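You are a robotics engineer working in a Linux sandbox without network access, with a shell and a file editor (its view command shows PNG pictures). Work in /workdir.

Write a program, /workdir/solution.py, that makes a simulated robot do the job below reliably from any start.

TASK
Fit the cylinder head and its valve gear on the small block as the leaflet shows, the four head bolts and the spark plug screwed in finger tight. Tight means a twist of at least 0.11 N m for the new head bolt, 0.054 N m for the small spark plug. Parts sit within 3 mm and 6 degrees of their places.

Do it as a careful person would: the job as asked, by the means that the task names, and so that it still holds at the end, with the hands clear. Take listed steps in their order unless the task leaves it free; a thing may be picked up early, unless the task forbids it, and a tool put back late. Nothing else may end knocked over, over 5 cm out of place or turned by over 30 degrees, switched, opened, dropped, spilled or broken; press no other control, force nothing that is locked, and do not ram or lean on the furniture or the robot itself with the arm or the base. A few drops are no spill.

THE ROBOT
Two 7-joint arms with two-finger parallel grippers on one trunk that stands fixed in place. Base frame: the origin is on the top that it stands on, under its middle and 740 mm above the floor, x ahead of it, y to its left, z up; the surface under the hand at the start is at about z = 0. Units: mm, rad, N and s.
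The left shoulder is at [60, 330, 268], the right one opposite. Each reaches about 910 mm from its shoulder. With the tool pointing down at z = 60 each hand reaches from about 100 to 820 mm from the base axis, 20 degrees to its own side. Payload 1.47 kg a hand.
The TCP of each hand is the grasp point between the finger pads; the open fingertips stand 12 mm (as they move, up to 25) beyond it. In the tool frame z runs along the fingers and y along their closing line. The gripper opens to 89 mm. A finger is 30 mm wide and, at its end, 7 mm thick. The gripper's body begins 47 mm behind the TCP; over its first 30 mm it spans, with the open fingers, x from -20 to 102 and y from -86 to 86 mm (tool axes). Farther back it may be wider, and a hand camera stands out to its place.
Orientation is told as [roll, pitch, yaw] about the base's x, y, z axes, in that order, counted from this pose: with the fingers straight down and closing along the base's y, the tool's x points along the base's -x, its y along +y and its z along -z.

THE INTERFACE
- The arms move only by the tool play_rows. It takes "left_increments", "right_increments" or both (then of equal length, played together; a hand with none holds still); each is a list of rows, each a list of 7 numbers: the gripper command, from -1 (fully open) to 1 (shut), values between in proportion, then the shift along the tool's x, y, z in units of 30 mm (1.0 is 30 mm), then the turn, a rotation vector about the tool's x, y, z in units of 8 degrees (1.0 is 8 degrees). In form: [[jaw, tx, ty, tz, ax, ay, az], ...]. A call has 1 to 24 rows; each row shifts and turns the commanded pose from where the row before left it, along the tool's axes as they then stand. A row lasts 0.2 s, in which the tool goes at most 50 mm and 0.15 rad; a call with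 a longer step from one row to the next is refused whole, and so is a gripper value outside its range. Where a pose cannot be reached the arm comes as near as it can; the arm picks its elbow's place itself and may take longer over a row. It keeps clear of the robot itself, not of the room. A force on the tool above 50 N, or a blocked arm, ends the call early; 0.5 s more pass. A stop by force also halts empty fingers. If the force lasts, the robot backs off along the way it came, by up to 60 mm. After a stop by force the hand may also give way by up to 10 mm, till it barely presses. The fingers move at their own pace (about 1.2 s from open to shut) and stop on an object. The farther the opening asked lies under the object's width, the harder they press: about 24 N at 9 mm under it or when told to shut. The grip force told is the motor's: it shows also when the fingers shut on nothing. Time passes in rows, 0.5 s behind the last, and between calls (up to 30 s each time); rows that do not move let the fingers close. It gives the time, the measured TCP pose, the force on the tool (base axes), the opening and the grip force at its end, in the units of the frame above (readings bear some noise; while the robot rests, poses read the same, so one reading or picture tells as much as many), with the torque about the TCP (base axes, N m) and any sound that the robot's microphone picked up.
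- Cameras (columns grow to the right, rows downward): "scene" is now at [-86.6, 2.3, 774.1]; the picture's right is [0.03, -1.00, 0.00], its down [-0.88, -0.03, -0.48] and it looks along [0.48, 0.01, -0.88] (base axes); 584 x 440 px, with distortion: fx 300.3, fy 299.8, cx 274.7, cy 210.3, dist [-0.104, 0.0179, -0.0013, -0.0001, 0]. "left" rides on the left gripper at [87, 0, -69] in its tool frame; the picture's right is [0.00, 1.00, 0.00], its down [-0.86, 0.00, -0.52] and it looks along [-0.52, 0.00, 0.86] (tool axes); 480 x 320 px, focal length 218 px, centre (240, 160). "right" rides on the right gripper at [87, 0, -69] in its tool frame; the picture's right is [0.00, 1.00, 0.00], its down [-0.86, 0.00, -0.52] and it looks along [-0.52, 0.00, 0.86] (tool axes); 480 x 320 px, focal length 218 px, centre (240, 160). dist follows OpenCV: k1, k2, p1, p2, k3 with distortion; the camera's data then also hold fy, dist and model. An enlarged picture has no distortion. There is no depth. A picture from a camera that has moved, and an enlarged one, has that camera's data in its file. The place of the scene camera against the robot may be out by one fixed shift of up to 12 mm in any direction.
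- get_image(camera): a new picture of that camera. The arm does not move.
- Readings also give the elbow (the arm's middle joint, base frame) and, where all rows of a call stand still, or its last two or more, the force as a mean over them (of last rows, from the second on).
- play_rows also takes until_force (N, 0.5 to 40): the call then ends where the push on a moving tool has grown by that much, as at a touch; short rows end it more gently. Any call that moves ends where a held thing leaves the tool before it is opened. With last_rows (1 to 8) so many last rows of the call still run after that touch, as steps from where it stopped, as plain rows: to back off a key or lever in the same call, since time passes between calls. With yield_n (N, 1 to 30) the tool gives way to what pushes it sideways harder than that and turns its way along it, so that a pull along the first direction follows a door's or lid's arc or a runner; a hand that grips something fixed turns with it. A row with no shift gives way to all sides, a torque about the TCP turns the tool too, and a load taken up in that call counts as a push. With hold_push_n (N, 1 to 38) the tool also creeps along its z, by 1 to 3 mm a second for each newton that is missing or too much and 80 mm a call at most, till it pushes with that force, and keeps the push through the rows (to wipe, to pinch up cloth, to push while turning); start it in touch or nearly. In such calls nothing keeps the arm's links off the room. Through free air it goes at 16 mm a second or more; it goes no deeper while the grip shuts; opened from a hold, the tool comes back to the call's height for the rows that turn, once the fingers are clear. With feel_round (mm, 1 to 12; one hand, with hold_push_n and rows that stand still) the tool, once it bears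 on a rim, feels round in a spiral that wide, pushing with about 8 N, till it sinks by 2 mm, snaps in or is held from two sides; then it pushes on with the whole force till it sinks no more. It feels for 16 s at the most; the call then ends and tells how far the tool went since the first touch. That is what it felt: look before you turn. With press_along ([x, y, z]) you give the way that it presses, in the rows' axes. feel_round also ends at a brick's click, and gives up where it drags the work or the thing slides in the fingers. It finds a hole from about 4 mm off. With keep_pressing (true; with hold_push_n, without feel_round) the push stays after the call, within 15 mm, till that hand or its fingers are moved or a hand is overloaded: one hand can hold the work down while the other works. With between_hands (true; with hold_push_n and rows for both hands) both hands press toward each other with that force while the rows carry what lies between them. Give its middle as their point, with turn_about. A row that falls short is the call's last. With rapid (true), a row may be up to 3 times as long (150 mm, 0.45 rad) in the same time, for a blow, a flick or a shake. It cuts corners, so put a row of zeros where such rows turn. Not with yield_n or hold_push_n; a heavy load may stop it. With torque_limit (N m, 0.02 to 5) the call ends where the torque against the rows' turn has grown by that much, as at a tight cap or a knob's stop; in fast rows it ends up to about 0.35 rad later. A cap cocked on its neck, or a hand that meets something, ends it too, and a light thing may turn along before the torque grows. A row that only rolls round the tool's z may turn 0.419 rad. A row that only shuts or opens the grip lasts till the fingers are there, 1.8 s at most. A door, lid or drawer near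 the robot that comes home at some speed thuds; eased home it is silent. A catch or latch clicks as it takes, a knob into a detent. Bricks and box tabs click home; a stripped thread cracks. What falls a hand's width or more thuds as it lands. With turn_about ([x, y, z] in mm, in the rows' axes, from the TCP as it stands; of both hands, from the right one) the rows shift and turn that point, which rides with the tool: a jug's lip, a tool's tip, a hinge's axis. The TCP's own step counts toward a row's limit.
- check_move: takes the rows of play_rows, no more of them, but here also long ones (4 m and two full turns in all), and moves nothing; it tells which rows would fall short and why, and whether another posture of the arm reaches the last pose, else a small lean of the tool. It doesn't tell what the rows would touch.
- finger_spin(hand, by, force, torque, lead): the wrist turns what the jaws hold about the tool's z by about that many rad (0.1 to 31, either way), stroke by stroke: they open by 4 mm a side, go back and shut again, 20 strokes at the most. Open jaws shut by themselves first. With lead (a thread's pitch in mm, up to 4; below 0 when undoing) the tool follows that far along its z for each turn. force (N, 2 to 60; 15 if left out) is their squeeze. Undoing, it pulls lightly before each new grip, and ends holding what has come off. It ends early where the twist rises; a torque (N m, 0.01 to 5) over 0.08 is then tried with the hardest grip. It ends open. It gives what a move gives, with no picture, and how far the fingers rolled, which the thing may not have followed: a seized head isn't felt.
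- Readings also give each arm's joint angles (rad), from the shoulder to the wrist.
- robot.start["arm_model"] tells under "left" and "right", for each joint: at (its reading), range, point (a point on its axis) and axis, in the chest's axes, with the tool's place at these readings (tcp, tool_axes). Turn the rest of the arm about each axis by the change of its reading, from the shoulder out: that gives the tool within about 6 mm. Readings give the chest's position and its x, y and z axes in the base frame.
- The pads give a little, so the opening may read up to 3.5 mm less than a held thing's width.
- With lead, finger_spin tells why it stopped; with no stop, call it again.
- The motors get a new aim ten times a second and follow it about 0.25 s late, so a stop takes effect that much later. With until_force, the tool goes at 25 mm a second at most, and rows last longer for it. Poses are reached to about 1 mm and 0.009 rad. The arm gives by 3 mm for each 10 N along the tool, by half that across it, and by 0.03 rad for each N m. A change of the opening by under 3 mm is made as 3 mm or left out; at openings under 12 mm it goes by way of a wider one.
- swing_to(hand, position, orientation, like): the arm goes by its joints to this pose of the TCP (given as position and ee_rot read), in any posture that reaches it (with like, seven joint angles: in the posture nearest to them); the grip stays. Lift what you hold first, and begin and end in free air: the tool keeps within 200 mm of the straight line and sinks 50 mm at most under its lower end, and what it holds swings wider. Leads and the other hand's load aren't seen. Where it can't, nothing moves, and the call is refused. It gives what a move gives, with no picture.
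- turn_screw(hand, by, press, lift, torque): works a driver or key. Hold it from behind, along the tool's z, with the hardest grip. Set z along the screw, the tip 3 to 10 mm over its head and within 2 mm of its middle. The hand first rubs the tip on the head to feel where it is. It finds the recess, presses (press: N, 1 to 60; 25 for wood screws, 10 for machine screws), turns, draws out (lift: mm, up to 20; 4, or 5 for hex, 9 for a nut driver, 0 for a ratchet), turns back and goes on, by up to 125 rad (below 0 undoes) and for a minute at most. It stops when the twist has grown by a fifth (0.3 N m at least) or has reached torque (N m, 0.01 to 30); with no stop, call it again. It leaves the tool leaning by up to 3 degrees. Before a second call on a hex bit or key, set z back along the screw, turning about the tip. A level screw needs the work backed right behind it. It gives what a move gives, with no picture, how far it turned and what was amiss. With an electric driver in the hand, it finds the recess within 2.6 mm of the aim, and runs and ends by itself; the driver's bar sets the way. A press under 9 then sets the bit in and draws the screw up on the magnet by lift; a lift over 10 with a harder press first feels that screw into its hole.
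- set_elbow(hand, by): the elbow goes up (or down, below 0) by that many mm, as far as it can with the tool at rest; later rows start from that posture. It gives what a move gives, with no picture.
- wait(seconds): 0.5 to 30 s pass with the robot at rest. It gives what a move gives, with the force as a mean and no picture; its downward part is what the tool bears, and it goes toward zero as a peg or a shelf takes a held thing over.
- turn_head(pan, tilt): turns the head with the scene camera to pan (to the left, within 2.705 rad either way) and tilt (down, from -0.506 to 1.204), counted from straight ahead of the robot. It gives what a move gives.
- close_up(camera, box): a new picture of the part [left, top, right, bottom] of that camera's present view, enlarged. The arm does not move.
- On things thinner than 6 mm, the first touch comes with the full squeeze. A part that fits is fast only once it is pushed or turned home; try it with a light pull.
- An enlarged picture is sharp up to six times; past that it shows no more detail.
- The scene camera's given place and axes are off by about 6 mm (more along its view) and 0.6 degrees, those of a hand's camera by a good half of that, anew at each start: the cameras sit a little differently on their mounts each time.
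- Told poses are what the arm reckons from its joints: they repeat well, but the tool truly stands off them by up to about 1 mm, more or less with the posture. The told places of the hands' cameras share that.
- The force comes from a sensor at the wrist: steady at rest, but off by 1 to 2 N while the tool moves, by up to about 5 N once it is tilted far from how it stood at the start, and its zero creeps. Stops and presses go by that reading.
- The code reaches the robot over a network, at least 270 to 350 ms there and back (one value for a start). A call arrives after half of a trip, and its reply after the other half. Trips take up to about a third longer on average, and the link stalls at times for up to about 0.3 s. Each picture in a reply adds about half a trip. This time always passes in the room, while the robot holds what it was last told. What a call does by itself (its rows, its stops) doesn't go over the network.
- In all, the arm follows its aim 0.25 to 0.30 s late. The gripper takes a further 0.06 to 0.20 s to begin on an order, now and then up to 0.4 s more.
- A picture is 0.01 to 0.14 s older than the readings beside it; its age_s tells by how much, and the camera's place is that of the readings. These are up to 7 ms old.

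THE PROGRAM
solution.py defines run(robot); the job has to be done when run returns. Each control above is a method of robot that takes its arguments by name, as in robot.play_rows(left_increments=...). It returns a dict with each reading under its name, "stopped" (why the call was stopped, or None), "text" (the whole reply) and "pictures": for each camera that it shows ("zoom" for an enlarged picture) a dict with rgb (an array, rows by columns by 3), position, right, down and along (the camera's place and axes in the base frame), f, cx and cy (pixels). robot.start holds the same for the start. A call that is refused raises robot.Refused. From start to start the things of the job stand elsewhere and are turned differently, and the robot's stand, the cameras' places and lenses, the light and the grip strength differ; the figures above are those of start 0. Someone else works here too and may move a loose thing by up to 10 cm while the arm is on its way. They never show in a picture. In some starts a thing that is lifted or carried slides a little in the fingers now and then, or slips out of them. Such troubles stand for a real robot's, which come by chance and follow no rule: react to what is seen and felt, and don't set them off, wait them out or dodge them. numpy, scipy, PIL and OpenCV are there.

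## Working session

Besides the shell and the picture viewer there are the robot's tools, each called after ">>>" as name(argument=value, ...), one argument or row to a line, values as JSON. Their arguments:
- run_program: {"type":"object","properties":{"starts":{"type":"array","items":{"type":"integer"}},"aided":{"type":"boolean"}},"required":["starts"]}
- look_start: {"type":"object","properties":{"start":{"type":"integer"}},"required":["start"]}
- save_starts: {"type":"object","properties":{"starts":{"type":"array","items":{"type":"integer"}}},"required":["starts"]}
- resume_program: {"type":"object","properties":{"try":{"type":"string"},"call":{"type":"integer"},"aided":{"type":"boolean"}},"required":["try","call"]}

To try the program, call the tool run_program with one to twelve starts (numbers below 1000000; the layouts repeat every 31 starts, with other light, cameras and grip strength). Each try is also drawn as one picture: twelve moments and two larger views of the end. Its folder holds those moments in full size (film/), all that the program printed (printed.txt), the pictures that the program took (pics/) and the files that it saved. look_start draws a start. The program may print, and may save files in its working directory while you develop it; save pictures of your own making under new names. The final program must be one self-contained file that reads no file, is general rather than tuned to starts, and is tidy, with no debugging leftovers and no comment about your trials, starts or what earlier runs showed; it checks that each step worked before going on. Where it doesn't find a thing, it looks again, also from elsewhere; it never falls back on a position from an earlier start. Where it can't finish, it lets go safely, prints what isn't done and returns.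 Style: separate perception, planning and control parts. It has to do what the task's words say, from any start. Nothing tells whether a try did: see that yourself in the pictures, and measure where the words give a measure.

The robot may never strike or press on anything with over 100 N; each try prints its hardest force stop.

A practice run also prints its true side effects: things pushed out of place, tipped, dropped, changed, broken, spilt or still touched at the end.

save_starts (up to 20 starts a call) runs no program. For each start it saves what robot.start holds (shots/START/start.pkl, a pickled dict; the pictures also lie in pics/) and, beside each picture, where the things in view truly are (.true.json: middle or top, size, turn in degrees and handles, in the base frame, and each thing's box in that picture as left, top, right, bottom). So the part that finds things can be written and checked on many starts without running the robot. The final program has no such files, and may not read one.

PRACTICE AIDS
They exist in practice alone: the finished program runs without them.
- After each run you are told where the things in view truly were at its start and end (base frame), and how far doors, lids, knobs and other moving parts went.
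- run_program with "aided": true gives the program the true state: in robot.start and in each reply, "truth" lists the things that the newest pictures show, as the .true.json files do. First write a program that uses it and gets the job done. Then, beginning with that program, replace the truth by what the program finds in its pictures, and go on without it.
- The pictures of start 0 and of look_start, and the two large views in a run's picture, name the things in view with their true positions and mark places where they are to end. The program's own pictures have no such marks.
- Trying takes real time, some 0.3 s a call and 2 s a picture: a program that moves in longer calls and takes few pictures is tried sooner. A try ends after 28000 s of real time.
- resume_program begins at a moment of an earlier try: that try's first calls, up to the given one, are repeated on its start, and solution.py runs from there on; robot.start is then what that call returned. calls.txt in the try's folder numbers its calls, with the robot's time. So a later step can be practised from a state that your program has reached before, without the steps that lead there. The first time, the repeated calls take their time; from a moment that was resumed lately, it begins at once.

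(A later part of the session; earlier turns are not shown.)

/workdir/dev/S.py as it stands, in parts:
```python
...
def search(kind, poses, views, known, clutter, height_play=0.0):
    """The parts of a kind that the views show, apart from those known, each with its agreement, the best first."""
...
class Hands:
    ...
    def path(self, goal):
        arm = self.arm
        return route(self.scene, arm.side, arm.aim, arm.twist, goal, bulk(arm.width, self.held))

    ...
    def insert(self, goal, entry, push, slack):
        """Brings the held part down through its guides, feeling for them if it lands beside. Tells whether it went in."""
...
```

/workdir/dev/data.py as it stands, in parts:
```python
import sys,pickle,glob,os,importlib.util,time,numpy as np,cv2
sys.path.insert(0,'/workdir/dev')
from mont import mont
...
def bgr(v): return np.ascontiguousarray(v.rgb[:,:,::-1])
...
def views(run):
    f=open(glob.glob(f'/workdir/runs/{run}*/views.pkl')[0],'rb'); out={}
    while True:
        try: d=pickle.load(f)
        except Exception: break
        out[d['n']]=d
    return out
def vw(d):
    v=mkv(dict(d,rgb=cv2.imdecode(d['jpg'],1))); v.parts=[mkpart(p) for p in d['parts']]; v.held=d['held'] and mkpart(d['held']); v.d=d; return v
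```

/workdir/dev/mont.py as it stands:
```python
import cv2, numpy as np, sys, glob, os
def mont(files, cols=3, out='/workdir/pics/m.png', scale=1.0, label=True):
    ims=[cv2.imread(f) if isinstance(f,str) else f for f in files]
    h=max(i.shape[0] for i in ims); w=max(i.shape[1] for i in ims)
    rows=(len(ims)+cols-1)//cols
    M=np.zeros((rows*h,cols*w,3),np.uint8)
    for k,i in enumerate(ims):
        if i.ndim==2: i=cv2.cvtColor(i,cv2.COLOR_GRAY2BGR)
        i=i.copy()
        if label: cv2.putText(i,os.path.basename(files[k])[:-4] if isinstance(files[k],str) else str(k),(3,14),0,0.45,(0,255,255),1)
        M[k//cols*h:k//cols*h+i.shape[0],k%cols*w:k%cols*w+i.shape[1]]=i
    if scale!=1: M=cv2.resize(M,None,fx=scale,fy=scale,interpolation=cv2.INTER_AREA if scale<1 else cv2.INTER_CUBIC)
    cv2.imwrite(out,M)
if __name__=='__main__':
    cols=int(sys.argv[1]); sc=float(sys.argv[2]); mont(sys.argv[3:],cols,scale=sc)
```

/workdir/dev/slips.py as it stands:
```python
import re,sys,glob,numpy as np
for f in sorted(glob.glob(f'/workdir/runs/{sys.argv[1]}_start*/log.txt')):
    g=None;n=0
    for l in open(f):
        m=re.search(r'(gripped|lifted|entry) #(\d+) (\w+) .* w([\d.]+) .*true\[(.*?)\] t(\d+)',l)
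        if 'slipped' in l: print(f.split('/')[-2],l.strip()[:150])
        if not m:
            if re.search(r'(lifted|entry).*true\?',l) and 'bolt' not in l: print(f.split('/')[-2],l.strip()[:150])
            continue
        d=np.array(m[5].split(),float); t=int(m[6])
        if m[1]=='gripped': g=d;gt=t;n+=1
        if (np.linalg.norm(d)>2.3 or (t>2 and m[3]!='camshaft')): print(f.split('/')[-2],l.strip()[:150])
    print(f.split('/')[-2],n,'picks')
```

View /workdir/pics/m.png

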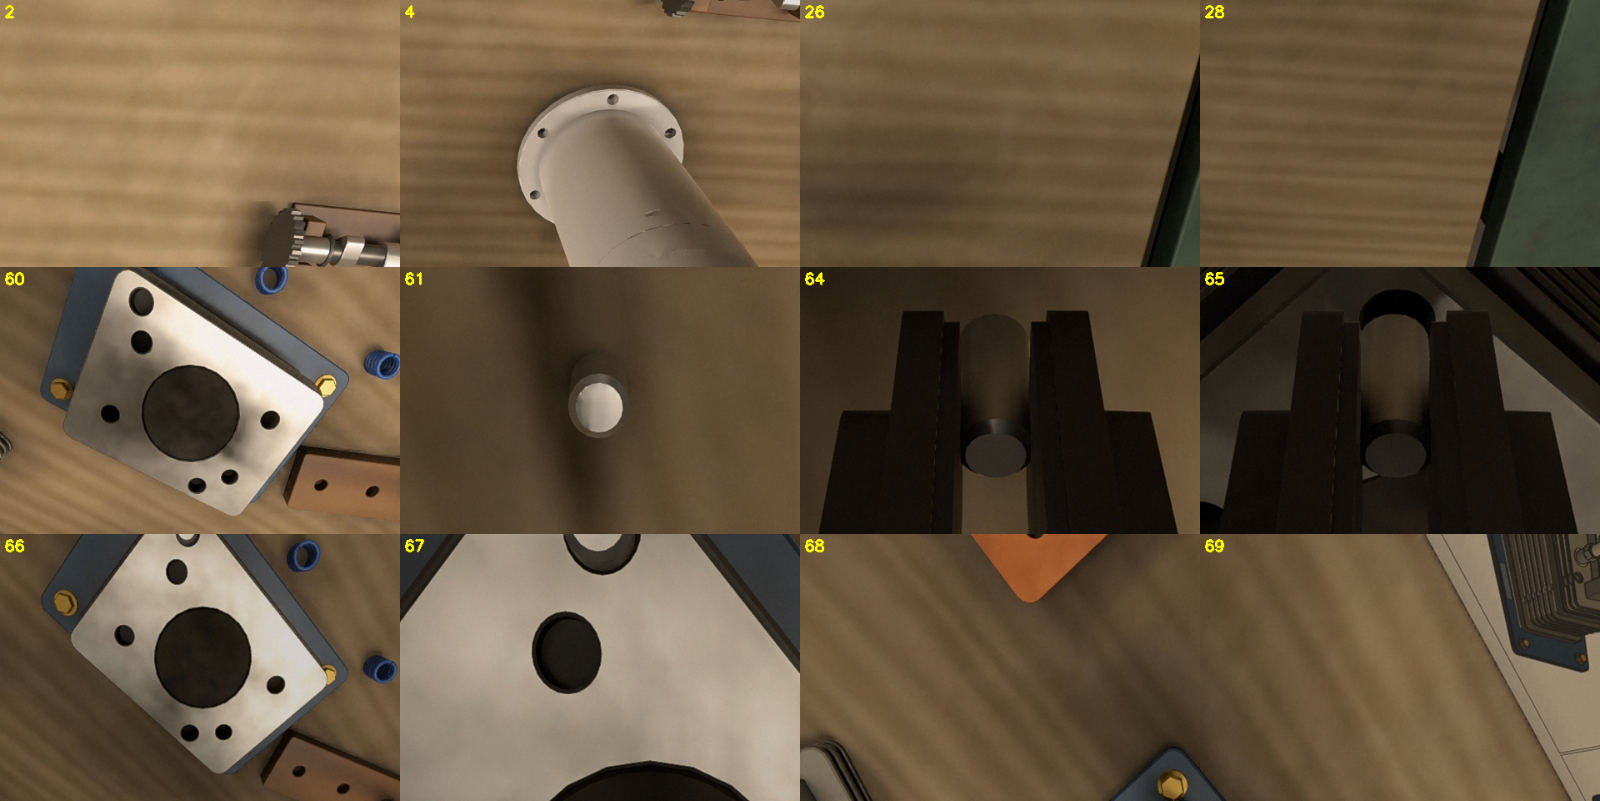

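```bash
cd /workdir; awk '$1>=590 && $1<=860' runs/024_start8/log.txt | cut -c1-250
```

```text
 592   844  972   confirmed #194 [ 488.6 -351.5   48.5] true?
 598   852  976   gripped #195 bolt [ 488.7 -351.4   48.5] w13.9 F[ 0.3 -0.4 -0.2] true?
 600   855  978   lifted #196 bolt [ 487.8 -351.5  114.8] w13.9 F[ 0.3 -0.3 -0.7] true?
 601   859  980    play_rows r [] at[403. -34. 239.] STOP=stopped in row 12 (right hand): the held thing left the tool; the commanded pose is now the measured one | 
 601   859  980 SETBACK the bolt slipped out of the fingers
 608   862  986 SEEK bolt [403. -35. 180.] True [array([ 489., -208.,   48.]), array([ 489., -304.,   48.]), array([ 489., -256.,   48.]), array([476., -13.,   7.])]
 612   872  990   examined #201 bolt [ 488.6 -303.8   48.5] true?
 614   872  990 way bolt right lean0 hold0 tw-28 open26 g[  0.   0. 102.] crowd0 seat tilt0
 617   876  991   confirmed #202 [ 488.6 -303.8   48.5] true?
 621   882  994   gripped #203 bolt [ 488.8 -303.7   48.5] w13.9 F[ 0.1 -0.2  0. ] true?
 623   886  996   lifted #204 bolt [ 488.7 -304.3  113.9] w13.9 F[ 0.3 -0.5 -0.9] true?
 625   890  999   entry #205 bolt [355.6  17.5 191.4] w13.9 F[ 0.4 -0.2 -0.8] true?
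 627   900 1007   lowered left=-0.1 aside[-0.7 -0.3]
 633   905 1010   placed #207 bolt off[-0.  -0.8  0. ] roll0.0 true? ok
 637   912 1013   examined #208 bolt [ 488.6 -255.8   48.5] true[0.4 0.8 0.5] t0
 639   912 1013 way bolt right lean0 hold0 tw1 open26 g[  0.   0. 102.] crowd0 seat tilt0
 642   917 1015   confirmed #209 [ 488.6 -255.8   48.5] true[0.4 0.8 0.5] t0
 648   925 1018   gripped #210 bolt [ 488.8 -256.3   48.5] w13.9 F[ 0.4 -0.5 -0.4] true[0.2 0.3 0.5] t0
 650   928 1020   lifted #211 bolt [ 488.6 -256.   114.4] w13.9 F[ 0.  -0.4 -0.9] true[1.4 1.  0.6] t0
 652   932 1023   entry #212 bolt [316.4 -58.3 190.4] w13.9 F[ 0.2 -0.7 -0.7] true[0.6 1.3 0.6] t0
 657   945 1039   lowered left=-1.2 aside[-1.1 -0.1]
 663   950 1042   placed #214 bolt off[ 0.  -1.1  0. ] roll0.0 true[ 0.4  0.4 -0.5] t0 ok
 667   957 1045   examined #215 bolt [ 488.8 -207.5   48.5] true[0.2 0.5 0.5] t0
 669   957 1046 way bolt right lean0 hold0 tw50 open26 g[  0.   0. 102.] crowd0 seat tilt0
 672   964 1048   confirmed #216 [ 488.8 -207.5   48.5] true[0.2 0.5 0.5] t0
 677   971 1051   gripped #217 bolt [ 488.6 -207.6   48.5] w13.9 F[ 0.2 -0.4 -0.5] true[0.4 0.6 0.5] t1
 678   974 1052    play_rows r [] at[ 489. -207.  174.] STOP=stopped in row 6 (right hand): the held thing left the tool; the commanded pose is now the measured one | 
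 679   974 1053   lifted #218 bolt [ 488.8 -207.2  114.1] w0.0 F[-0.3 -0.8 -0.2] true?
 679   974 1053 SETBACK the bolt slipped out of the fingers
 686   978 1058 SEEK bolt [ 489. -207.  114.] True [array([476., -13.,   7.]), array([ 489., -208.,   48.])]
 690   987 1061   examined #223 bolt [ 489.4 -207.8   48.5] true[0.6 0.8 0.5] t0
 692   987 1061 way bolt right lean0 hold0 tw-29 open26 g[  0.   0. 102.] crowd0 seat tilt0
 695   991 1063   confirmed #224 [ 489.4 -207.8   48.5] true[0.6 0.8 0.5] t0
 700   998 1065   gripped #225 bolt [ 489.4 -207.4   48.5] w13.9 F[ 0.5 -0.2 -0.2] true[0.6 0.4 0.5] t0
 702  1001 1067   lifted #226 bolt [ 488.8 -207.2  114.5] w13.9 F[ 0.2 -0.3 -1.1] true[ 0.2  0.2 -0.5] t0
 704  1005 1070   entry #227 bolt [355.5 -58.2 191.6] w13.9 F[ 0.7 -0.6 -0.9] true[-0.5  0.2  0.4] t0
 706  1015 1079   lowered left=0.3 aside[-0.2 -0.2]
 712  1019 1082   placed #229 bolt off[-0.2 -0.9  0. ] roll0.0 true[ 0.2 -0.  -0.5] t0 ok
 716  1026 1085   examined #230 bolt [475.9 -12.1   6.9] true?
 718  1026 1087 way bolt right lean45 hold0 tw-58 open20 g[ 0. 21. 68.] crowd1494 seat tilt41
 720  1032 1088    play_rows r [] at[455.  -1. 143.] STOP=stopped in row 9 (right hand): the force on the tool passed its limit at 56 N (the readings are from after the stop); the commanded pose is now the measured one | 
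 722  1036 1090    play_rows r [] at[453.  -4. 145.] STOP=stopped in row 7 (right hand): the force on the tool passed its limit at 50 N (the readings are from after the stop); the commanded pose is now the measured one | 
 723  1037 1090 SETBACK the right arm did not get through
 731  1056 1097   examined #231 bolt [477.7 -11.2   6.9] true?
 733  1056 1099 way bolt left lean45 hold0 tw23 open20 g[ 0. 21. 68.] crowd1459 seat tilt41
 735  1062 1101    play_rows l [] at[454.  -4. 144.] STOP=stopped in row 9 (left hand): the force on the tool passed its limit at 50 N (the readings are from after the stop); the commanded pose is now the measured one | 
 737  1065 1102    play_rows l [] at[454.  -4. 144.] STOP=stopped in row 5 (left hand): the force on the tool passed its limit at 50 N (the readings are from after the stop); the commanded pose is now the measured one | 
 738  1067 1103 SETBACK the left arm did not get through
 746  1086 1112   examined #232 bolt [473.7 -11.9   6.9] true?
 748  1086 1114 way bolt right lean-45 hold0 tw123 open20 g[ 0. 21. 68.] crowd1538 seat tilt41
 750  1092 1123    play_rows r [] at[456.   1. 155.] STOP=stopped in row 10 (right hand): the force on the tool passed its limit at 78 N (the readings are from after the stop); the commanded pose is now the measured one | 
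 752  1096 1134    play_rows r [] at[457.   0. 159.] STOP=stopped in row 8 (right hand): the force on the tool passed its limit at 71 N (the readings are from after the stop); the commanded pose is now the measured one | 
 753  1097 1146 SETBACK the right arm did not get through
 761  1118 1155   examined #233 bolt [477.2 -10.9   6.9] true?
 763  1118 1157 way bolt left lean-45 hold0 tw-157 open20 g[ 0. 21. 68.] crowd1538 seat tilt41
 765  1125 1166    play_rows l [] at[457.  -4. 164.] STOP=stopped in row 13 (left hand): the force on the tool passed its limit at 50 N (the readings are from after the stop); the commanded pose is now the measured one | 
 767  1129 1184    play_rows l [] at[456.  -4. 170.] STOP=stopped in row 9 (left hand): the force on the tool passed its limit at 50 N (the readings are from after the stop); the commanded pose is now the measured one | 
 768  1130 1194 SETBACK the left arm did not get through
 773  1140 1200   examined #234 bolt [477.4 -11.3   6.9] true?
 775  1140 1202 way bolt left lean45 hold0 tw23 open20 g[-0. 21. 68.] crowd1475 seat tilt41
 777  1146 1203    play_rows l [] at[454.  -3. 144.] STOP=stopped in row 9 (left hand): the force on the tool passed its limit at 50 N (the readings are from after the stop); the commanded pose is now the measured one | 
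 779  1150 1205    play_rows l [] at[455.  -4. 145.] STOP=stopped in row 7 (left hand): the force on the tool passed its limit at 50 N (the readings are from after the stop); the commanded pose is now the measured one | 
 780  1151 1205 SETBACK the left arm did not get through
 788  1171 1214   examined #235 bolt [475.6 -12.4   6.9] true?
 790  1171 1215 way bolt right lean45 hold0 tw-57 open20 g[ 0. 21. 68.] crowd1512 seat tilt41
 792  1177 1217    play_rows r [] at[454.  -6. 144.] STOP=stopped in row 9 (right hand): the force on the tool passed its limit at 50 N (the readings are from after the stop); the commanded pose is now the measured one | 
 794  1180 1218    play_rows r [] at[453.  -5. 144.] STOP=stopped in row 7 (right hand): the force on the tool passed its limit at 50 N (the readings are from after the stop); the commanded pose is now the measured one | 
 795  1182 1219 SETBACK the right arm did not get through
 806  1197 1230 SEEK bolt [476. -12.   7.] True [array([486., -16.,   7.])]
 806  1197 1230 SETBACK the bolt is not where it was
 810  1208 1234   examined #241 bolt [485.8 -15.7   6.9] true?
 812  1208 1235 way bolt right lean45 hold0 tw128 open20 g[ 0. 21. 68.] crowd2049 seat tilt41
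 814  1215 1237    play_rows r [] at[510. -24. 134.] STOP=stopped in row 13 (right hand): the arm was blocked (hand on something outside); the commanded pose is now the measured one | 
 816  1220 1239    play_rows r [] at[509. -23. 131.] STOP=stopped in row 12 (right hand): the arm was blocked; the commanded pose is now the measured one | 
 817  1221 1240 SETBACK the right arm did not get through
 825  1243 1249   examined #242 bolt [486.9 -14.3   6.9] true?
 826  1243 1251    check_move l [] at[523.  -8. 181.] STOP=None | left hand would fall short: row 8, 9, 10, 11, 12, 13 (row 8: the arm is stretched; short by 11.0 mm and 0.122 rad; no clear posture reaches the last pose from here; it does with the to
 834  1264 1260   examined #243 bolt [485.8 -15.6   6.9] true?
 836  1264 1262 way bolt right lean45 hold0 tw129 open20 g[-0. 21. 68.] crowd2049 seat tilt41
 839  1272 1270   confirmed #244 [485.8 -15.6   6.9] true?
 848  1284 1276   gripped #245 bolt [485.8 -15.6   6.8] w7.8 F[-4.3 -0.6  1.1] true?
 850  1286 1278   lifted #246 bolt [486.1 -16.1  36.7] w7.8 F[-3.5 -0.9 -1.9] true?
 853  1296 1286   entry #247 bolt [315.9  17.  191.3] w7.1 F[-2.   0.  -2.5] true?
 856  1304 1351   lowered left=-3.7 aside[-0.4  0.8]
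```

```bash
cd /workdir; awk '$1>=195 && $1<=310' runs/024_start18/log.txt | cut -c1-330; grep -n "check_move" runs/024_start18/calls.txt | sed -n 20,24p | cut -c1-300
```

```text
 195   259  322   entry #81 gasket [285.4  29.9  97.5] w23.2 F[-0.1 -0.3 -0.9] true[-0.4  0.1 -0.5] t0
 199   265  325   lowered left=0.1 aside[ 0.2 -0.4]
 204   271  329   placed #82 gasket off[ 0.4 -0.8  0. ] roll0.0 true[ 0.1 -0.4  0. ] t0 ok
 208   277  331   examined #83 head [ 71.9 206.   23. ] true[1.1 0.  0. ] t0
 209   277  332    check_move l [] at[118. 188. 154.] STOP=None | left hand would fall short: row 12, 13 (row 12: the arm would meet the robot's body; short by 21.0 mm and 0.0 rad; no clear posture reaches the last pose from here; it does with the tool turned by [0.087, 0.209, 0.122] rad about the base axes)
 210   277  332    check_move l [] at[118. 188. 154.] STOP=None | left hand would fall short: row 18 (row 18: the arm would meet the robot's body; short by 17.0 mm and 0.0 rad; no clear posture reaches the last pose from here; it does with the tool turned by [0.175, 0.035, 0.192] rad about the base axes)
 211   277  333    check_move l [] at[118. 188. 154.] STOP=None | left hand would fall short: row 12, 13 (row 12: the arm would meet the robot's body; short by 180.0 mm and 0.035 rad; no clear posture reaches the last pose from here; it does with the tool turned by [0.175, 0.035, -0.192] rad about the base axes)
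 212   277  333    check_move l [] at[118. 188. 154.] STOP=None | left hand would fall short: row 18 (row 18: the arm would meet the robot's body; short by 205.0 mm and 0.0 rad; no clear posture reaches the last pose from here; it does with the tool turned by [0.175, 0.035, -0.192] rad about the base axes)
 217   291  338    check_move r [] at[ 199. -629.  400.] STOP=None | right hand would fall short: row 18 (row 18: the arm would meet the other arm; short by 15.0 mm and 0.017 rad; no clear posture reaches the last pose from here; it does with the tool turned by [0.244, -0.087, 0.0] rad about the base axes)
 221   300  342   examined #84 head [ 74.5 205.5  23. ] true[-1.5  0.5  0. ] t0
 222   300  343    check_move r [] at[121. 119. 275.] STOP=None | right hand would fall short: row 3, 4, 5, 6, 7, 8, 9, 10, 11, 12, 13, 14, 15, 16, 17 (row 3: the arm would meet the other arm; short by 3.0 mm and 0.052 rad; no clear posture reaches the last pose from here; it does with the tool turned by [0.175, 0.035, -0.19
 223   300  345    check_move r [] at[121. 119. 275.] STOP=None | right hand would fall short: row 6, 7, 8, 9, 10, 11, 12, 13, 14, 15, 16, 17, 18, 19, 20 (row 6: the arm would meet the other arm; short by 4.0 mm and 0.209 rad; no clear posture reaches the last pose from here; it does with the tool turned by [0.087, 0.209, -0
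 231   321  352   examined #85 head [ 72.1 205.9  23. ] true[0.9 0.1 0. ] t0
 232   321  353    check_move l [] at[121. 190. 154.] STOP=None | left hand would fall short: row 11, 12 (row 11: the arm would meet the robot's body; short by 89.0 mm and 0.0 rad; no clear posture reaches the last pose from here; it does with the tool turned by [0.122, 0.209, 0.105] rad about the base axes)
 233   321  353    check_move l [] at[121. 190. 154.] STOP=None | left hand would fall short: row 17 (row 17: the arm would meet the robot's body; short by 119.0 mm and 0.0 rad; no clear posture reaches the last pose from here; it does with the tool turned by [0.209, 0.035, 0.157] rad about the base axes)
 234   321  354    check_move l [] at[121. 190. 154.] STOP=None | left hand would fall short: row 12, 13 (row 12: the arm would meet the robot's body; short by 179.0 mm and 0.0 rad; no clear posture reaches the last pose from here; it does with the tool turned by [0.175, 0.035, -0.192] rad about the base axes)
 239   334  358    check_move r [] at[ 199. -629.  400.] STOP=None | right hand would fall short: row 18 (row 18: the arm would meet the other arm; short by 12.0 mm and 0.0 rad; no clear posture reaches the last pose from here; it does with the tool turned by [0.244, -0.087, 0.0] rad about the base axes)
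 243   343  362   examined #86 head [ 74.1 205.3  23. ] true[-1.1  0.7  0. ] t0
 244   343  363    check_move r [] at[126. 120. 276.] STOP=None | right hand would fall short: row 3, 4, 5, 6, 7, 8, 9, 10, 11, 12, 13, 14, 15, 16 (row 3: the arm would meet the other arm; short by 4.0 mm and 0.07 rad; no clear posture reaches the last pose from here; it does with the tool turned by [0.209, 0.035, -0.157] ra
 245   343  365    check_move r [] at[126. 120. 276.] STOP=None | right hand would fall short: row 5, 6, 7, 8, 9, 10, 11, 12, 13, 14, 15, 16, 17, 18, 19 (row 5: the arm would meet the other arm; short by 3.0 mm and 0.157 rad; no clear posture reaches the last pose from here; it does with the tool turned by [0.122, 0.209, -0.
 253   365  373   examined #87 head [ 72.4 206.2  23. ] true[ 0.6 -0.2  0. ] t0
 256   376  377 SETBACK no way to take the head
 261   385  381   examined #88 head [ 72.8 206.   23. ] true[0.2 0.  0. ] t0
 262   385  382    check_move l [] at[ 35. 174. 155.] STOP=None | left hand would fall short: row 9, 11, 12 (row 9: the arm would meet the robot's body; short by 71.0 mm and 0.087 rad; no clear posture reaches the last pose from here; it does with the tool turned by [0.175, 0.035, -0.192] rad about the base axes)
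 263   385  383    check_move l [] at[ 35. 174. 155.] STOP=None | left hand would fall short: row 17 (row 17: the arm would meet the robot's body; short by 17.0 mm and 0.0 rad; no clear posture reaches the last pose from here; it does with the tool turned by [0.087, 0.209, 0.14] rad about the base axes)
 264   385  383    check_move l [] at[ 35. 174. 155.] STOP=None | left hand would fall short: row 12 (row 12: the arm would meet the robot's body; short by 19.0 mm and 0.0 rad; no clear posture reaches the last pose from here; it does with the tool turned by [0.175, 0.035, 0.192] rad about the base axes)
 269   399  388    check_move r [] at[ 199. -629.  400.] STOP=None | right hand would fall short: row 18 (row 18: the arm would meet the other arm; short by 15.0 mm and 0.017 rad; no clear posture reaches the last pose from here; it does with the tool turned by [0.244, -0.087, 0.0] rad about the base axes)
 273   408  392   examined #89 head [ 74.  205.2  23. ] true[-1.   0.8  0. ] t0
 274   408  392    check_move r [] at[122. 119. 273.] STOP=None | right hand would fall short: row 3, 4, 5, 6, 7, 8, 9, 10, 11, 12, 13, 14, 15, 16, 17 (row 3: the arm would meet the other arm; short by 3.0 mm and 0.052 rad; no clear posture reaches the last pose from here; it does with the tool turned by [0.175, 0.035, -0.19
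 275   408  394    check_move r [] at[122. 119. 273.] STOP=None | right hand would fall short: row 6, 7, 8, 9, 10, 11, 12, 13, 14, 15, 16, 17, 18, 19, 20 (row 6: the arm would meet the other arm; short by 4.0 mm and 0.209 rad; no clear posture reaches the last pose from here; it does with the tool turned by [0.087, 0.209, -0
 283   430  402   examined #90 head [ 71.8 205.7  23. ] true[ 1.2  0.3 -0. ] t0
 284   430  403    check_move l [] at[122. 189. 155.] STOP=None | left hand would fall short: row 11, 12 (row 11: the arm would meet the robot's body; short by 175.0 mm and 0.0 rad; no clear posture reaches the last pose from here; it does with the tool turned by [0.087, 0.209, -0.122] rad about the base axes)
 285   430  403    check_move l [] at[122. 189. 155.] STOP=None | left hand would fall short: row 17 (row 17: the arm would meet the robot's body; short by 182.0 mm and 0.0 rad; no clear posture reaches the last pose from here; it does with the tool turned by [0.175, 0.035, -0.192] rad about the base axes)
 286   430  404    check_move l [] at[122. 189. 155.] STOP=None | left hand would fall short: row 9, 10, 11 (row 9: the arm would meet the robot's body; short by 3.0 mm and 0.052 rad; no clear posture reaches the last pose from here; it does with the tool turned by [0.122, 0.209, 0.105] rad about the base axes)
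 287   430  405    check_move l [] at[122. 189. 155.] STOP=None | left hand would fall short: row 17 (row 17: the arm would meet the robot's body; short by 115.0 mm and 0.0 rad; no clear posture reaches the last pose from here; it does with the tool turned by [0.209, 0.035, 0.157] rad about the base axes)
 292   443  410    check_move r [] at[ 200. -629.  400.] STOP=None | right hand would fall short: row 18 (row 18: the arm would meet the other arm; short by 14.0 mm and 0.0 rad; no clear posture reaches the last pose from here; it does with the tool turned by [0.244, -0.087, 0.0] rad about the base axes)
 296   452  414   examined #91 head [ 74.3 205.3  23. ] true[-1.3  0.7 -0. ] t0
 297   452  414    check_move r [] at[123. 119. 276.] STOP=None | right hand would fall short: row 3, 4, 5, 6, 7, 8, 9, 10, 11, 12, 13, 14, 15, 16 (row 3: the arm would meet the other arm; short by 4.0 mm and 0.052 rad; no clear posture reaches the last pose from here; it does with the tool turned by [0.209, 0.035, -0.157] r
 298   452  416    check_move r [] at[123. 119. 276.] STOP=None | right hand would fall short: row 5, 6, 7, 8, 9, 10, 11, 12, 13, 14, 15, 16, 17, 18, 19 (row 5: the arm would meet the other arm; short by 4.0 mm and 0.175 rad; no clear posture reaches the last pose from here; it does with the tool turned by [0.122, 0.209, -0.
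 306   473  424   examined #92 head [ 72.  205.9  23. ] true[ 1.   0.1 -0. ] t0
 309   483  428 SETBACK no way to take the head
104:104 118.3 s check_move
107:107 121.0 s check_move
110:110 125.1 s check_move
113:113 127.4 s check_move
116:116 131.5 s check_move
```

View /workdir/runs/024_start18/film.png

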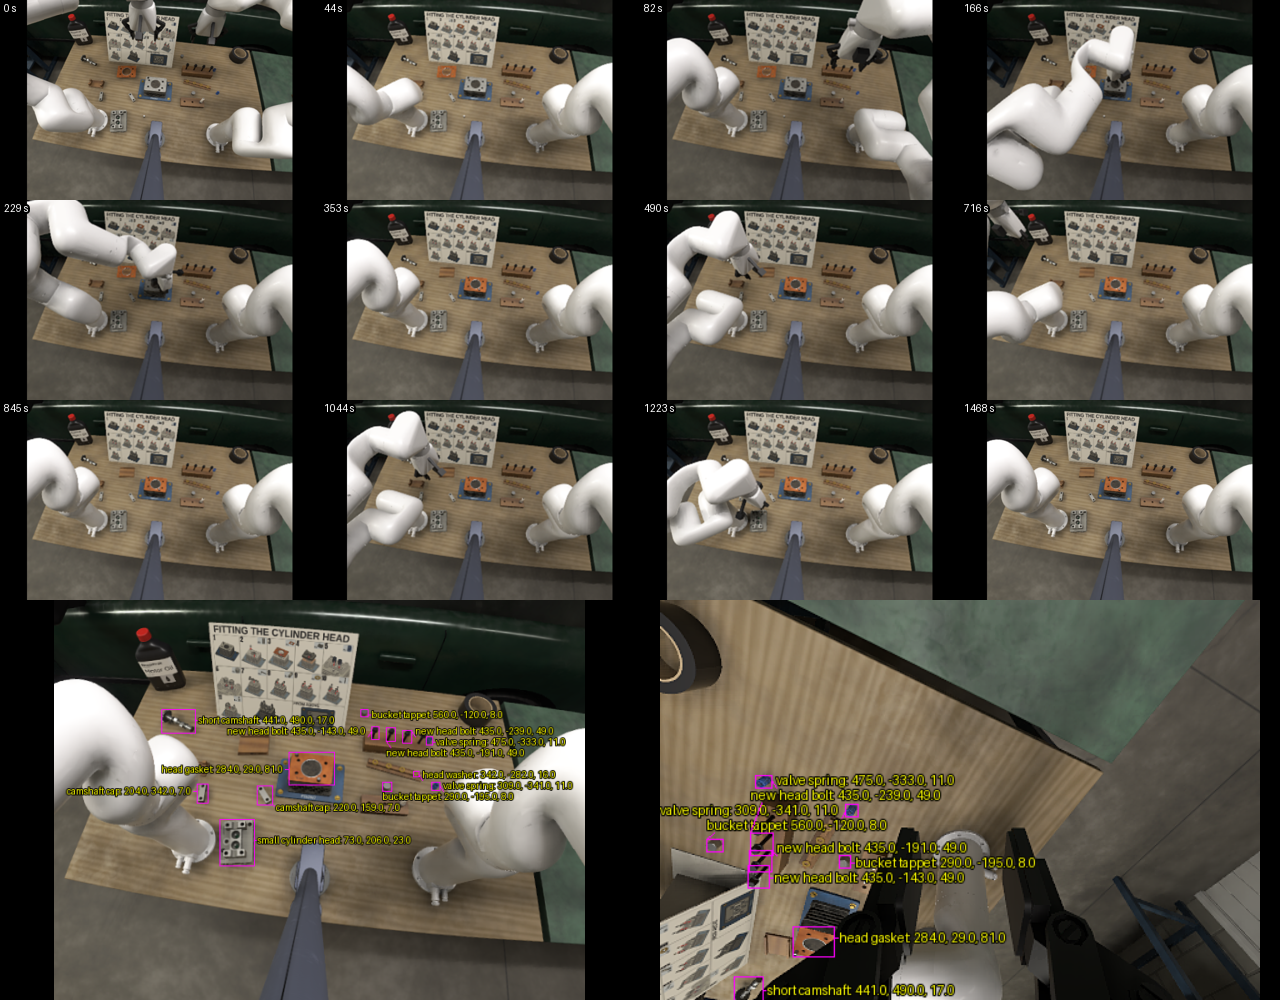

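```bash
cd /workdir; awk '$1>=335 && $1<=400' runs/024_start10/log.txt | cut -c1-250; echo; awk '$1>=508 && $1<=560' runs/024_start13/log.txt | cut -c1-250; echo; grep -h "lifted.*head\|lifted.*camshaft" runs/024_start{0,1,6}/log.txt | cut -c1-150; python3 dev/slips.py 024 | tail -40
```

```text
 337   483  669   examined #119 tappet [ 206.3 -488.7    8.2] true[-0.3 -1.3 -0.2] t0
 339   483  670 way tappet right lean0 hold0 tw2 open34 g[ 4. -4. 37.] crowd0 seat tilt0
 342   487  671   confirmed #120 [ 206.3 -488.7    8.2] true[-0.3 -1.3 -0.2] t0
 348   495  675   gripped #121 tappet [ 206.5 -488.4    8.3] w22.1 F[ 0.1 -0.3  0.2] true[ 0.5 -0.6 -0.3] t0
 350   497  676   lifted #122 tappet [ 205.9 -487.7   38.5] w22.1 F[ 0.2 -0.2 -0.5] true[ 1.1 -1.3 -0.5] t0
 352   503  680   entry #123 tappet [ 334.8 -232.6  129.2] w22.1 F[ 0.1 -0.1 -0.2] true[ 0.2  0.6 -0.2] t0
 354   509  727   lowered left=8.2 aside[-0.  -0.8]
 355   515  776    play_rows r ['hold_push_n', 'feel_round'] at[ 335. -230.  141.] STOP=stopped in row 10 (right hand): it sank and bears again, or is held from two sides; the commanded pose is now the measured one | the right tool went since the fir
 356   517  797   lowered left=1.3 aside[ 0.2 -2.5]
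 362   522  810   placed #125 tappet off[ 6.  -0.7  0. ] roll0.0 true[0.9 4.1 7.9] t18 AGAIN
 366   528  814   examined #126 tappet [ 334.2 -237.   110.1] true[0.8 3.  7.9] t18
 368   528  816 way tappet right lean0 hold0 tw69 open34 g[ 7. -7. 37.] crowd11 seat tilt0
 371   533  818 SETBACK the tappet has moved
 375   538  822   examined #128 tappet [ 334.3 -237.   110.1] true[0.7 3.  7.9] t18
 377   538  824 way tappet right lean0 hold0 tw69 open34 g[ 7. -7. 37.] crowd10 seat tilt0
 380   545  826   confirmed #129 [ 334.3 -237.   110.1] true[0.7 3.  7.9] t18
 388   555  837   gripped #130 tappet [ 334.8 -237.   110.1] w22.1 F[ 0.1  0.3 -0.1] true[0.2 3.  7.9] t18
 390   557  844   lifted #131 tappet [ 333.6 -237.2  139.7] w22.1 F[ 0.1  0.1 -0.4] true[0.4 3.2 8.3] t18
 392   559  846   entry #132 tappet [ 335.1 -231.9  129.5] w22.1 F[ 0.   0.  -0.3] true[-0.1  2.9  7.5] t18
 395   568  916   lowered left=4.0 aside[0.5 0.9]

 510   724  914   confirmed #180 [143.3 415.4   7. ] true[-1.3 -1.4  0. ] t0
 515   732  917   gripped #181 cap [143.5 415.4   7. ] w18.1 F[ 0.6  0.7 -0.1] true[ 0.5 -1.4 -0. ] t0
 517   734  919   lifted #182 cap [143.  415.7  36.7] w18.1 F[ 0.7  0.7 -0.6] true[-0.  -0.7  0.3] t0
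 520   745  929   entry #183 cap [336.6  -8.3 163.9] w18.1 F[ 0.7  0.7 -0.9] true[-0.6  1.3  0.1] t0
 523   747  931   entry #185 cap [336.9  -8.2 149. ] w18.1 F[ 0.3  0.6 -0.7] true[-0.9  1.2 -0. ] t0
 525   753  963   lowered left=3.8 aside[ 0.  -0.1]
 526   761 1044    play_rows l ['hold_push_n', 'feel_round', 'press_along'] at[326.  -5. 163.] STOP=stopped in row 10 (left hand): it sank and bears again, or is held from two sides; the commanded pose is now the measured one | the left tool went sin
 527   764 1071   lowered left=2.7 aside[-5.2  2.7]
 533   770 1108   placed #187 cap off[-1.2 -1.4  0. ] roll0.0 true[-0.4  0.4  0. ] t0 AGAIN
 537   776 1111   examined #188 cap [334.6  -7.2 135. ] true[-0.6  1.2  0. ] t0
 539   776 1111 way cap left lean0 hold0 tw-41 open68 g[ 0.  0. 25.] crowd0 seat tilt0
 542   780 1112   confirmed #189 [334.6  -7.2 135. ] true[-0.6  1.2  0. ] t0
 545   786 1128   gripped #190 cap [334.7  -7.2 135. ] w56.0 F[0.9 0.3 0.2] true[-0.7  1.2  0. ] t0
 547   788 1146   lifted #191 cap [334.8  -6.9 164.7] w56.0 F[ 0.4 -0.3 -0.1] true[-0.8  0.9 -0.7] t0
 549   790 1148   entry #192 cap [335.9  -7.4 163.4] w56.0 F[ 0.9  0.4 -0.1] true[-0.9  0.4 -0.4] t0
 552   792 1151   entry #194 cap [335.8  -7.6 149.4] w56.0 F[ 0.9  0.  -0.2] true[-0.8  0.6 -0.4] t0
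 553   796 1170   lowered left=0.1 aside[-0.2 -0. ]
 559   801 1189   placed #196 cap off[-0.1  0.7  0. ] roll0.0 true[-0.8  0.7  0. ] t0 ok

 225   312  359   lifted #87 head [203.9 217.4  53.1] w30.7 F[-0.5  0.1 -5.8] true[0.1 0.6 0.9] t0
 380   540  750   lifted #130 camshaft [311.3 455.   46.5] w5.9 F[-0.4 -0.2 -2.4] true[-0.3  0.  -0.5] t11
 223   309  354   lifted #86 head [164.8 111.1  53.9] w30.7 F[ 0.   0.2 -5.9] true[0.2 0.9 0.1] t0
 377   536  632   lifted #129 camshaft [203.3 394.6  46.9] w5.9 F[ 0.2  0.4 -2.2] true[-0.3  0.4 -0.9] t165
 433   627  760   lifted #151 camshaft [334.7 -19.1 158.7] w5.9 F[ 0.   0.6 -2.5] true[0.3 0.1 0.3] t100
 486   707  844   lifted #173 camshaft [333.9 -19.  157.3] w5.9 F[ 0.1  0.4 -3. ] true[ 1.1  0.  -0.3] t28
 214   293  341   lifted #86 head [197.  361.9  52.2] w30.8 F[ 1.7 -0.1 -7.6] true[ 1.   0.1 -0.2] t14
 369   521  620   lifted #129 camshaft [341.9 472.9  69.4] w6.1 F[ 0.3 -1.  -2.4] true[ 0.1  0.1 -0.4] t5
024_start10 388   555  837   gripped #130 tappet [ 334.8 -237.   110.1] w22.1 F[ 0.1  0.3 -0.1] true[0.2 3.  7.9] t18
024_start10 390   557  844   lifted #131 tappet [ 333.6 -237.2  139.7] w22.1 F[ 0.1  0.1 -0.4] true[0.4 3.2 8.3] t18
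024_start10 392   559  846   entry #132 tappet [ 335.1 -231.9  129.5] w22.1 F[ 0.   0.  -0.3] true[-0.1  2.9  7.5] t18
024_start10 455   677  985   entry #154 camshaft [ 333.7 -215.   160.7] w6.1 F[ 0.3  0.1 -2.3] true[ 2.3  1.  -1.7] t81
024_start10 458   680  987   entry #156 camshaft [ 335.5 -214.4  147.7] w6.1 F[ 0.2  0.1 -2.2] true[ 1.5  0.4 -1.7] t80
024_start10 507   763 1116   lifted #175 camshaft [ 335.3 -214.   157.7] w6.1 F[ 0.   0.  -2.4] true[-1.3  0.  -2.7] t76
024_start10 509   767 1120   entry #176 camshaft [ 334.4 -215.1  161.2] w6.4 F[ 0.1  0.1 -2.1] true[ 2.6  1.1 -3.2] t3
024_start10 512   770 1123   entry #178 camshaft [ 334.7 -214.5  147.1] w6.4 F[ 0.1  0.1 -2. ] true[ 2.3  1.5 -3.1] t3
024_start10 20 picks
024_start11 376   545  641   entry #130 camshaft [ 335.9 -117.6  160.8] w6.1 F[-0.2  0.4 -2.6] true[ 1.1  0.6 -2.8] t2
024_start11 379   548  644   entry #132 camshaft [ 335.7 -116.9  147.1] w6.1 F[ 0.   0.5 -2.4] true[ 1.3  0.9 -2.1] t2
024_start11 17 picks
024_start12 372   536  586   entry #130 camshaft [335.1  83.  162.5] w6.0 F[-0.1  0.4 -1.6] true[ 1.9 -0.  -1.5] t2
024_start12 375   538  589   entry #132 camshaft [335.1  83.1 147.6] w6.0 F[ 0.2  0.1 -1.9] true[ 1.9 -0.1 -2.6] t3
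024_start12 18 picks
024_start13 192   270  312   gripped #77 gasket [429.6 235.4  15.1] w23.9 F[-0.4  0.1  0.4] true[ 0.4 -2.4 -0.1] t0
024_start13 194   272  314   lifted #78 gasket [429.8 235.5  44.6] w23.9 F[-0.3 -0.1 -1.2] true[ 0.2 -2.5 -0.6] t0
024_start13 196   276  317   entry #79 gasket [334.2  30.6 113.9] w23.9 F[-0.2 -0.1 -1.3] true[ 0.8 -2.6  0.1] t0
024_start13 199   278  320   entry #81 gasket [334.2  30.8  97.6] w23.9 F[-0.4 -0.3 -1.6] true[ 0.8 -2.8 -0.6] t0
024_start13 394   550  662   entry #139 camshaft [336.4  33.  146.8] w6.0 F[ 0.3  0.8 -3.2] true[ 1.6  2.  -1.8] t87
024_start13 443   628  788   entry #159 camshaft [336.8  33.1 160.8] w6.0 F[ 0.7  1.  -3.3] true[ 1.2  1.9 -1.8] t2
024_start13 446   631  790   entry #161 camshaft [336.9  33.2 146.4] w6.0 F[ 0.8  1.3 -3.4] true[ 1.1  1.8 -2.4] t2
024_start13 578   827 1205   entry #201 washer [355.7  68.8 149.1] w18.1 F[ 1.2  0.  -0.2] true[-1.7  1.2 -1.1] t0
024_start13 19 picks
024_start14 1 picks
024_start17 17 picks
024_start18 3 picks
024_start6 214   293  341   lifted #86 head [197.  361.9  52.2] w30.8 F[ 1.7 -0.1 -7.6] true[ 1.   0.1 -0.2] t14
024_start6 216   298  345   entry #87 head [285.3 129.5 132.3] w30.8 F[ 0.  -2.2 -4. ] true[ 0.7 -1.5 -0.3] t18
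024_start6 444   637  749   entry #154 cap [283.9  91.7 163.5] w55.9 F[ 0.6 -3.6  1. ] true[ 1.1  0.3 -1.5] t4
024_start6 447   640  752   entry #156 cap [285.6  92.4 149.4] w55.9 F[ 0.8 -4.5  2. ] true[ 0.4 -0.4  0.6] t8
024_start6 18 picks
024_start7 617   938 1004   gripped #187 washer [368.1  11.3  15.8] w16.8 F[-0.9 -1.5  2.6] true[-0.1 -0.3  0.2] t7
024_start7 619   940 1006   lifted #188 washer [367.8  11.5  44.4] w16.8 F[-0.5 -1.7 -1.1] true[ 0.2 -0.5  0.6] t7
024_start7 621   946 1011   entry #189 washer [306.1 193.3 149. ] w16.8 F[-0.6 -1.9 -0.8] true[-0.1 -0.3  1. ] t7
024_start7 21 picks
024_start8 431   619  693   entry #153 cap [337.1  18.3 150.3] w56.1 F[ 0.1  0.5 -0.9] true[-1.1  0.7 -2.3] t0
024_start8 601   859  980 SETBACK the bolt slipped out of the fingers
024_start8 679   974 1053 SETBACK the bolt slipped out of the fingers
024_start8 18 picks
```

```bash
cd /workdir; awk '$1>=395 && $1<=412' runs/024_start10/log.txt | cut -c1-250; grep -h "feel_round" runs/024_start*/log.txt | cut -c1-150 | wc -l; for s in 0 1 6 7 8 10 11 12 13 17; do echo "== $s"; grep -B3 -A1 "feel_round" runs/024_start$s/log.txt | grep -E "entry|lowered" | cut -c1-130; done; python3 - <<'E'
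import sys; sys.path.insert(0,'/workdir/dev')
from data import *
V=views('024_start10')
ims=[]
for n in (122,123,124,125,126,127,130,131,132,133,134,135):
    v=vw(V[n]); im=bgr(v); cv2.putText(im,str(n)+' '+V[n]['who'][0],(5,20),0,0.6,(0,255,255),2); ims.append(cv2.resize(im,(400,267)))
cv2.imwrite('pics/m.png',np.vstack([np.hstack(ims[i:i+4]) for i in range(0,12,4)]))
E
```

```text
 395   568  916   lowered left=4.0 aside[0.5 0.9]
 401   574  929   placed #134 tappet off[-2.6  0.1  0. ] roll0.0 true[ 0.   0.2 12.9] t7 ok
4
== 0
 339   470  558   entry #117 tappet [335.4 -33.8 129. ] w21.1 F[-0.4  0.2 -0.3] true[-0.4  0.8  0. ] t0
 342   478  617   lowered left=13.0 aside[1.1 0.8]
 344   487  706   lowered left=-0.0 aside[-0.3 -0.6]
== 1
== 6
== 7
== 8
== 10
 320   453  502   entry #116 tappet [ 334.2 -204.8  129.6] w21.1 F[ 0.  -0.2 -0.3] true[-0.2  0.8  0.4] t1
 325   463  568   lowered left=10.9 aside[1.  0.6]
 327   470  651   lowered left=-0.4 aside[-0.9 -1.6]
 352   503  680   entry #123 tappet [ 334.8 -232.6  129.2] w22.1 F[ 0.1 -0.1 -0.2] true[ 0.2  0.6 -0.2] t0
 354   509  727   lowered left=8.2 aside[-0.  -0.8]
 356   517  797   lowered left=1.3 aside[ 0.2 -2.5]
== 11
== 12
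== 13
 520   745  929   entry #183 cap [336.6  -8.3 163.9] w18.1 F[ 0.7  0.7 -0.9] true[-0.6  1.3  0.1] t0
 523   747  931   entry #185 cap [336.9  -8.2 149. ] w18.1 F[ 0.3  0.6 -0.7] true[-0.9  1.2 -0. ] t0
 525   753  963   lowered left=3.8 aside[ 0.  -0.1]
 527   764 1071   lowered left=2.7 aside[-5.2  2.7]
== 17
```

View /workdir/pics/m.png

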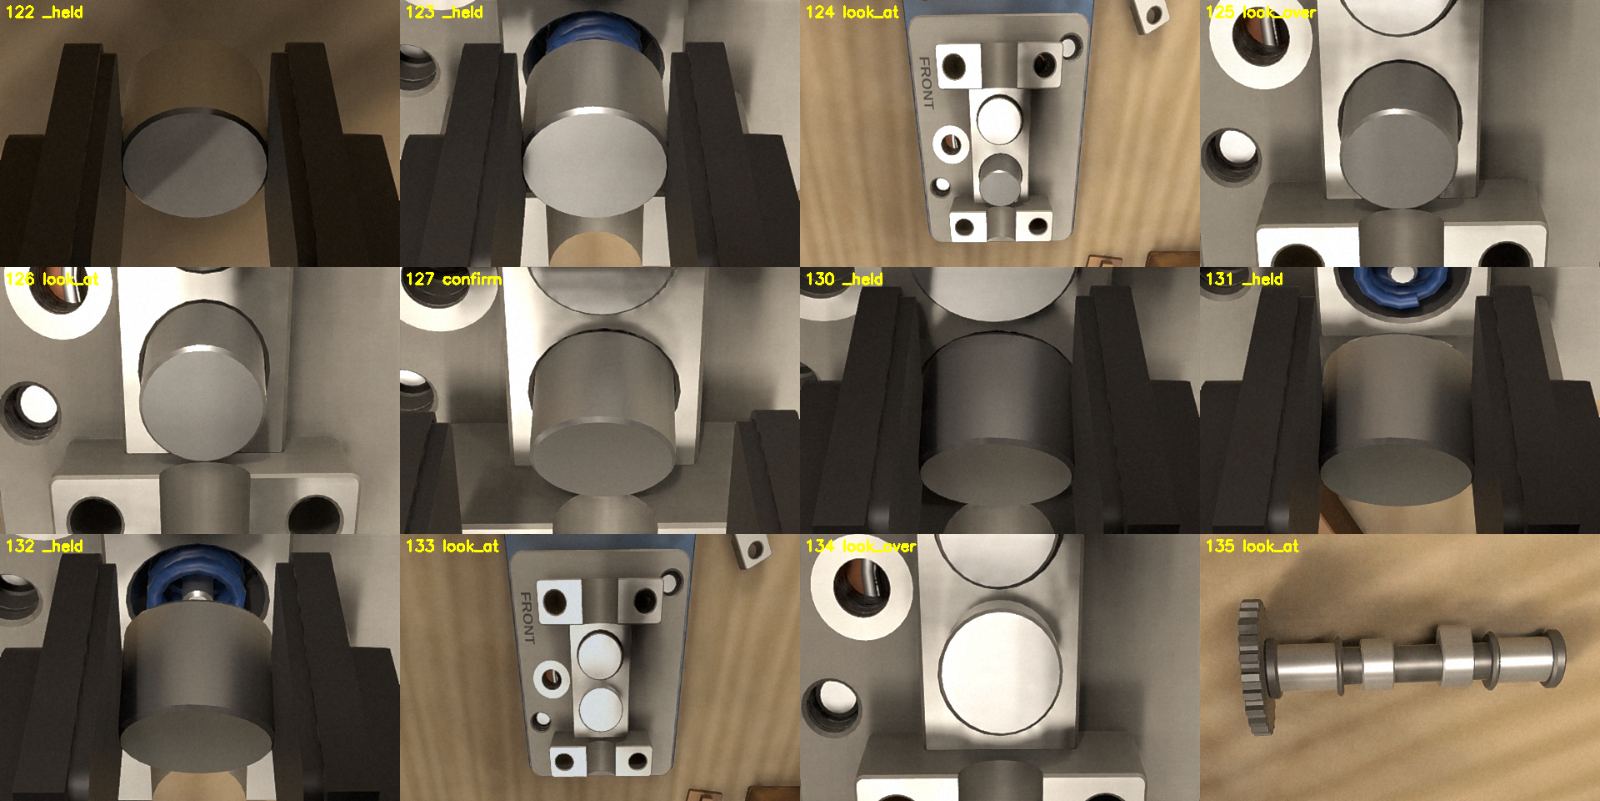

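```bash
cd /workdir; python3 - <<'E'
import re,glob,collections,numpy as np
for b in ('022','024'):
    D=collections.defaultdict(list); L=collections.defaultdict(list); last=None
    for f in sorted(glob.glob(f'runs/{b}_start*/log.txt')):
        for l in open(f):
            m=re.search(r'entry #\d+ (\w+)',l)
            if m: last=m[1]
            m=re.search(r'lowered left=(\S+)',l)
            if m and last: L[last].append(float(m[1]))
            m=re.search(r'placed #\d+ (\w+) off\[([^\]]*)\].*?(true\[([^\]]*)\]|true\?|$)',l)
            if m: D[m[1]].append([float(x) for x in m[2].split()]+([float(x) for x in m[4].split()] if m[4] else [np.nan]*3))
    print(b)
    for k,v in D.items():
        v=np.array(v); print(f'{k:9}',len(v),'xy',np.sort(np.hypot(v[:,0],v[:,1]))[-4:].round(1),'z',np.sort(v[:,2])[[0,1,-3,-2,-1]],'err',np.sort(np.nan_to_num(np.hypot(v[:,3],v[:,4])))[-4:].round(1),'left',np.sort(L[k])[[0,1,-4,-3,-2,-1]])
E
grep -n "def look_over" -A22 old/src_022/f_job.py
```

```text
022
dowel     16 xy [0.5 0.5 0.9 2.2] z [-2.  0.  0.  0.  0.] err [1.2 1.3 2.  2.2] left [-2.  -0.6  0.1  0.3  0.6  0.8]
gasket    8 xy [0.4 0.8 1.  1.1] z [0. 0. 0. 0. 0.] err [0.8 0.9 0.9 1. ] left [0.  0.1 0.2 0.2 0.3 0.6]
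head      8 xy [1.1 1.1 1.2 1.3] z [0. 0. 0. 0. 0.] err [0.6 0.7 0.9 1.2] left [-0.7 -0.7 -0.4 -0.3  0.5  2.4]
spring    13 xy [0.9 1.  1.1 2.5] z [0.  0.  3.8 4.9 5.6] err [0.8 0.9 1.3 2.2] left [-4.3 -2.8 18.5 18.6 18.8 20.5]
tappet    7 xy [0.5 0.7 0.8 0.8] z [0. 0. 0. 0. 0.] err [0.5 0.6 0.6 0.8] left [-0.5 -0.5 -0.3 -0.1  0.2 13.6]
camshaft  8 xy [0.7 0.8 0.9 0.9] z [0.5 0.6 1.  1.2 2.5] err [0.9 1.2 1.3 1.4] left [0.1 0.5 1.3 3.4 4.5 4.5]
cap       6 xy [0.4 1.1 1.1 1.7] z [ 0. -0.  0.  0.  0.] err [0.6 0.8 1.  1.4] left [-0.6 -0.4 -0.3 -0.2 -0.2 -0.1]
washer    11 xy [1.1 1.2 1.6 5.7] z [0. 0. 0. 0. 0.] err [0.8 0.8 0.9 1.3] left [-1.3 -0.8  0.   0.   0.1  0.1]
bolt      4 xy [0.7 0.9 1.4 1.4] z [-0.  0.  0.  0.  0.] err [0.  0.  0.  0.9] left [-1.  -1.  -1.  -1.  -0.9 -0.8]
133:    def look_over(self, part):
134-        """Views a part that was just let go from the side and from above, and with it what it lies on.
135-
136-        Tells whether the part was seen.
137-        """
138-        arm, scene = self.hands.arm, self.scene
139-        from_side = arm.pictures_of(part.corners, 10)
140-        heads = scene.fitted_ones(HEAD)
141-        wide = self.look_at(heads[0] if heads else Part(GASKET, scene.block.pose.shifted(DECK * Z)), arm.pose.yaw, height=190)
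142-        for other in heads + scene.bare_washers():
143-            if other is not part:
144-                self.sight(other, wide, 4, trust=0.5 if other.kind is HEAD else 1)
145-        from_above = arm.pictures_of(part.corners, 10) if wide and part.kind.radius < 50 else wide
146-        if not self.sight(part, from_above, 4) and not self.sight(part, from_above, 14):
147-            return False
148-        if part.kind is CAMSHAFT:
149-            self.study_shaft(part, from_above)
150-        elif share_in_sight(part, from_side[0], scene.besides(part)) > 0.3:
151-            _, seen = locate(part, from_above + from_side, scene.besides(part), 1, 2, height_play=10)
152-            if abs(seen.pose.p[2] - part.pose.p[2]) > 2 and agreement(seen, from_side, scene.besides(part))[0] > convincing(part.kind):
153-                part.pose = seen.pose
154-        return True
155-Traceback (most recent call last):
  File "<stdin>", line 14, in <module>
IndexError: index 1 is out of bounds for axis 0 with size 1
```

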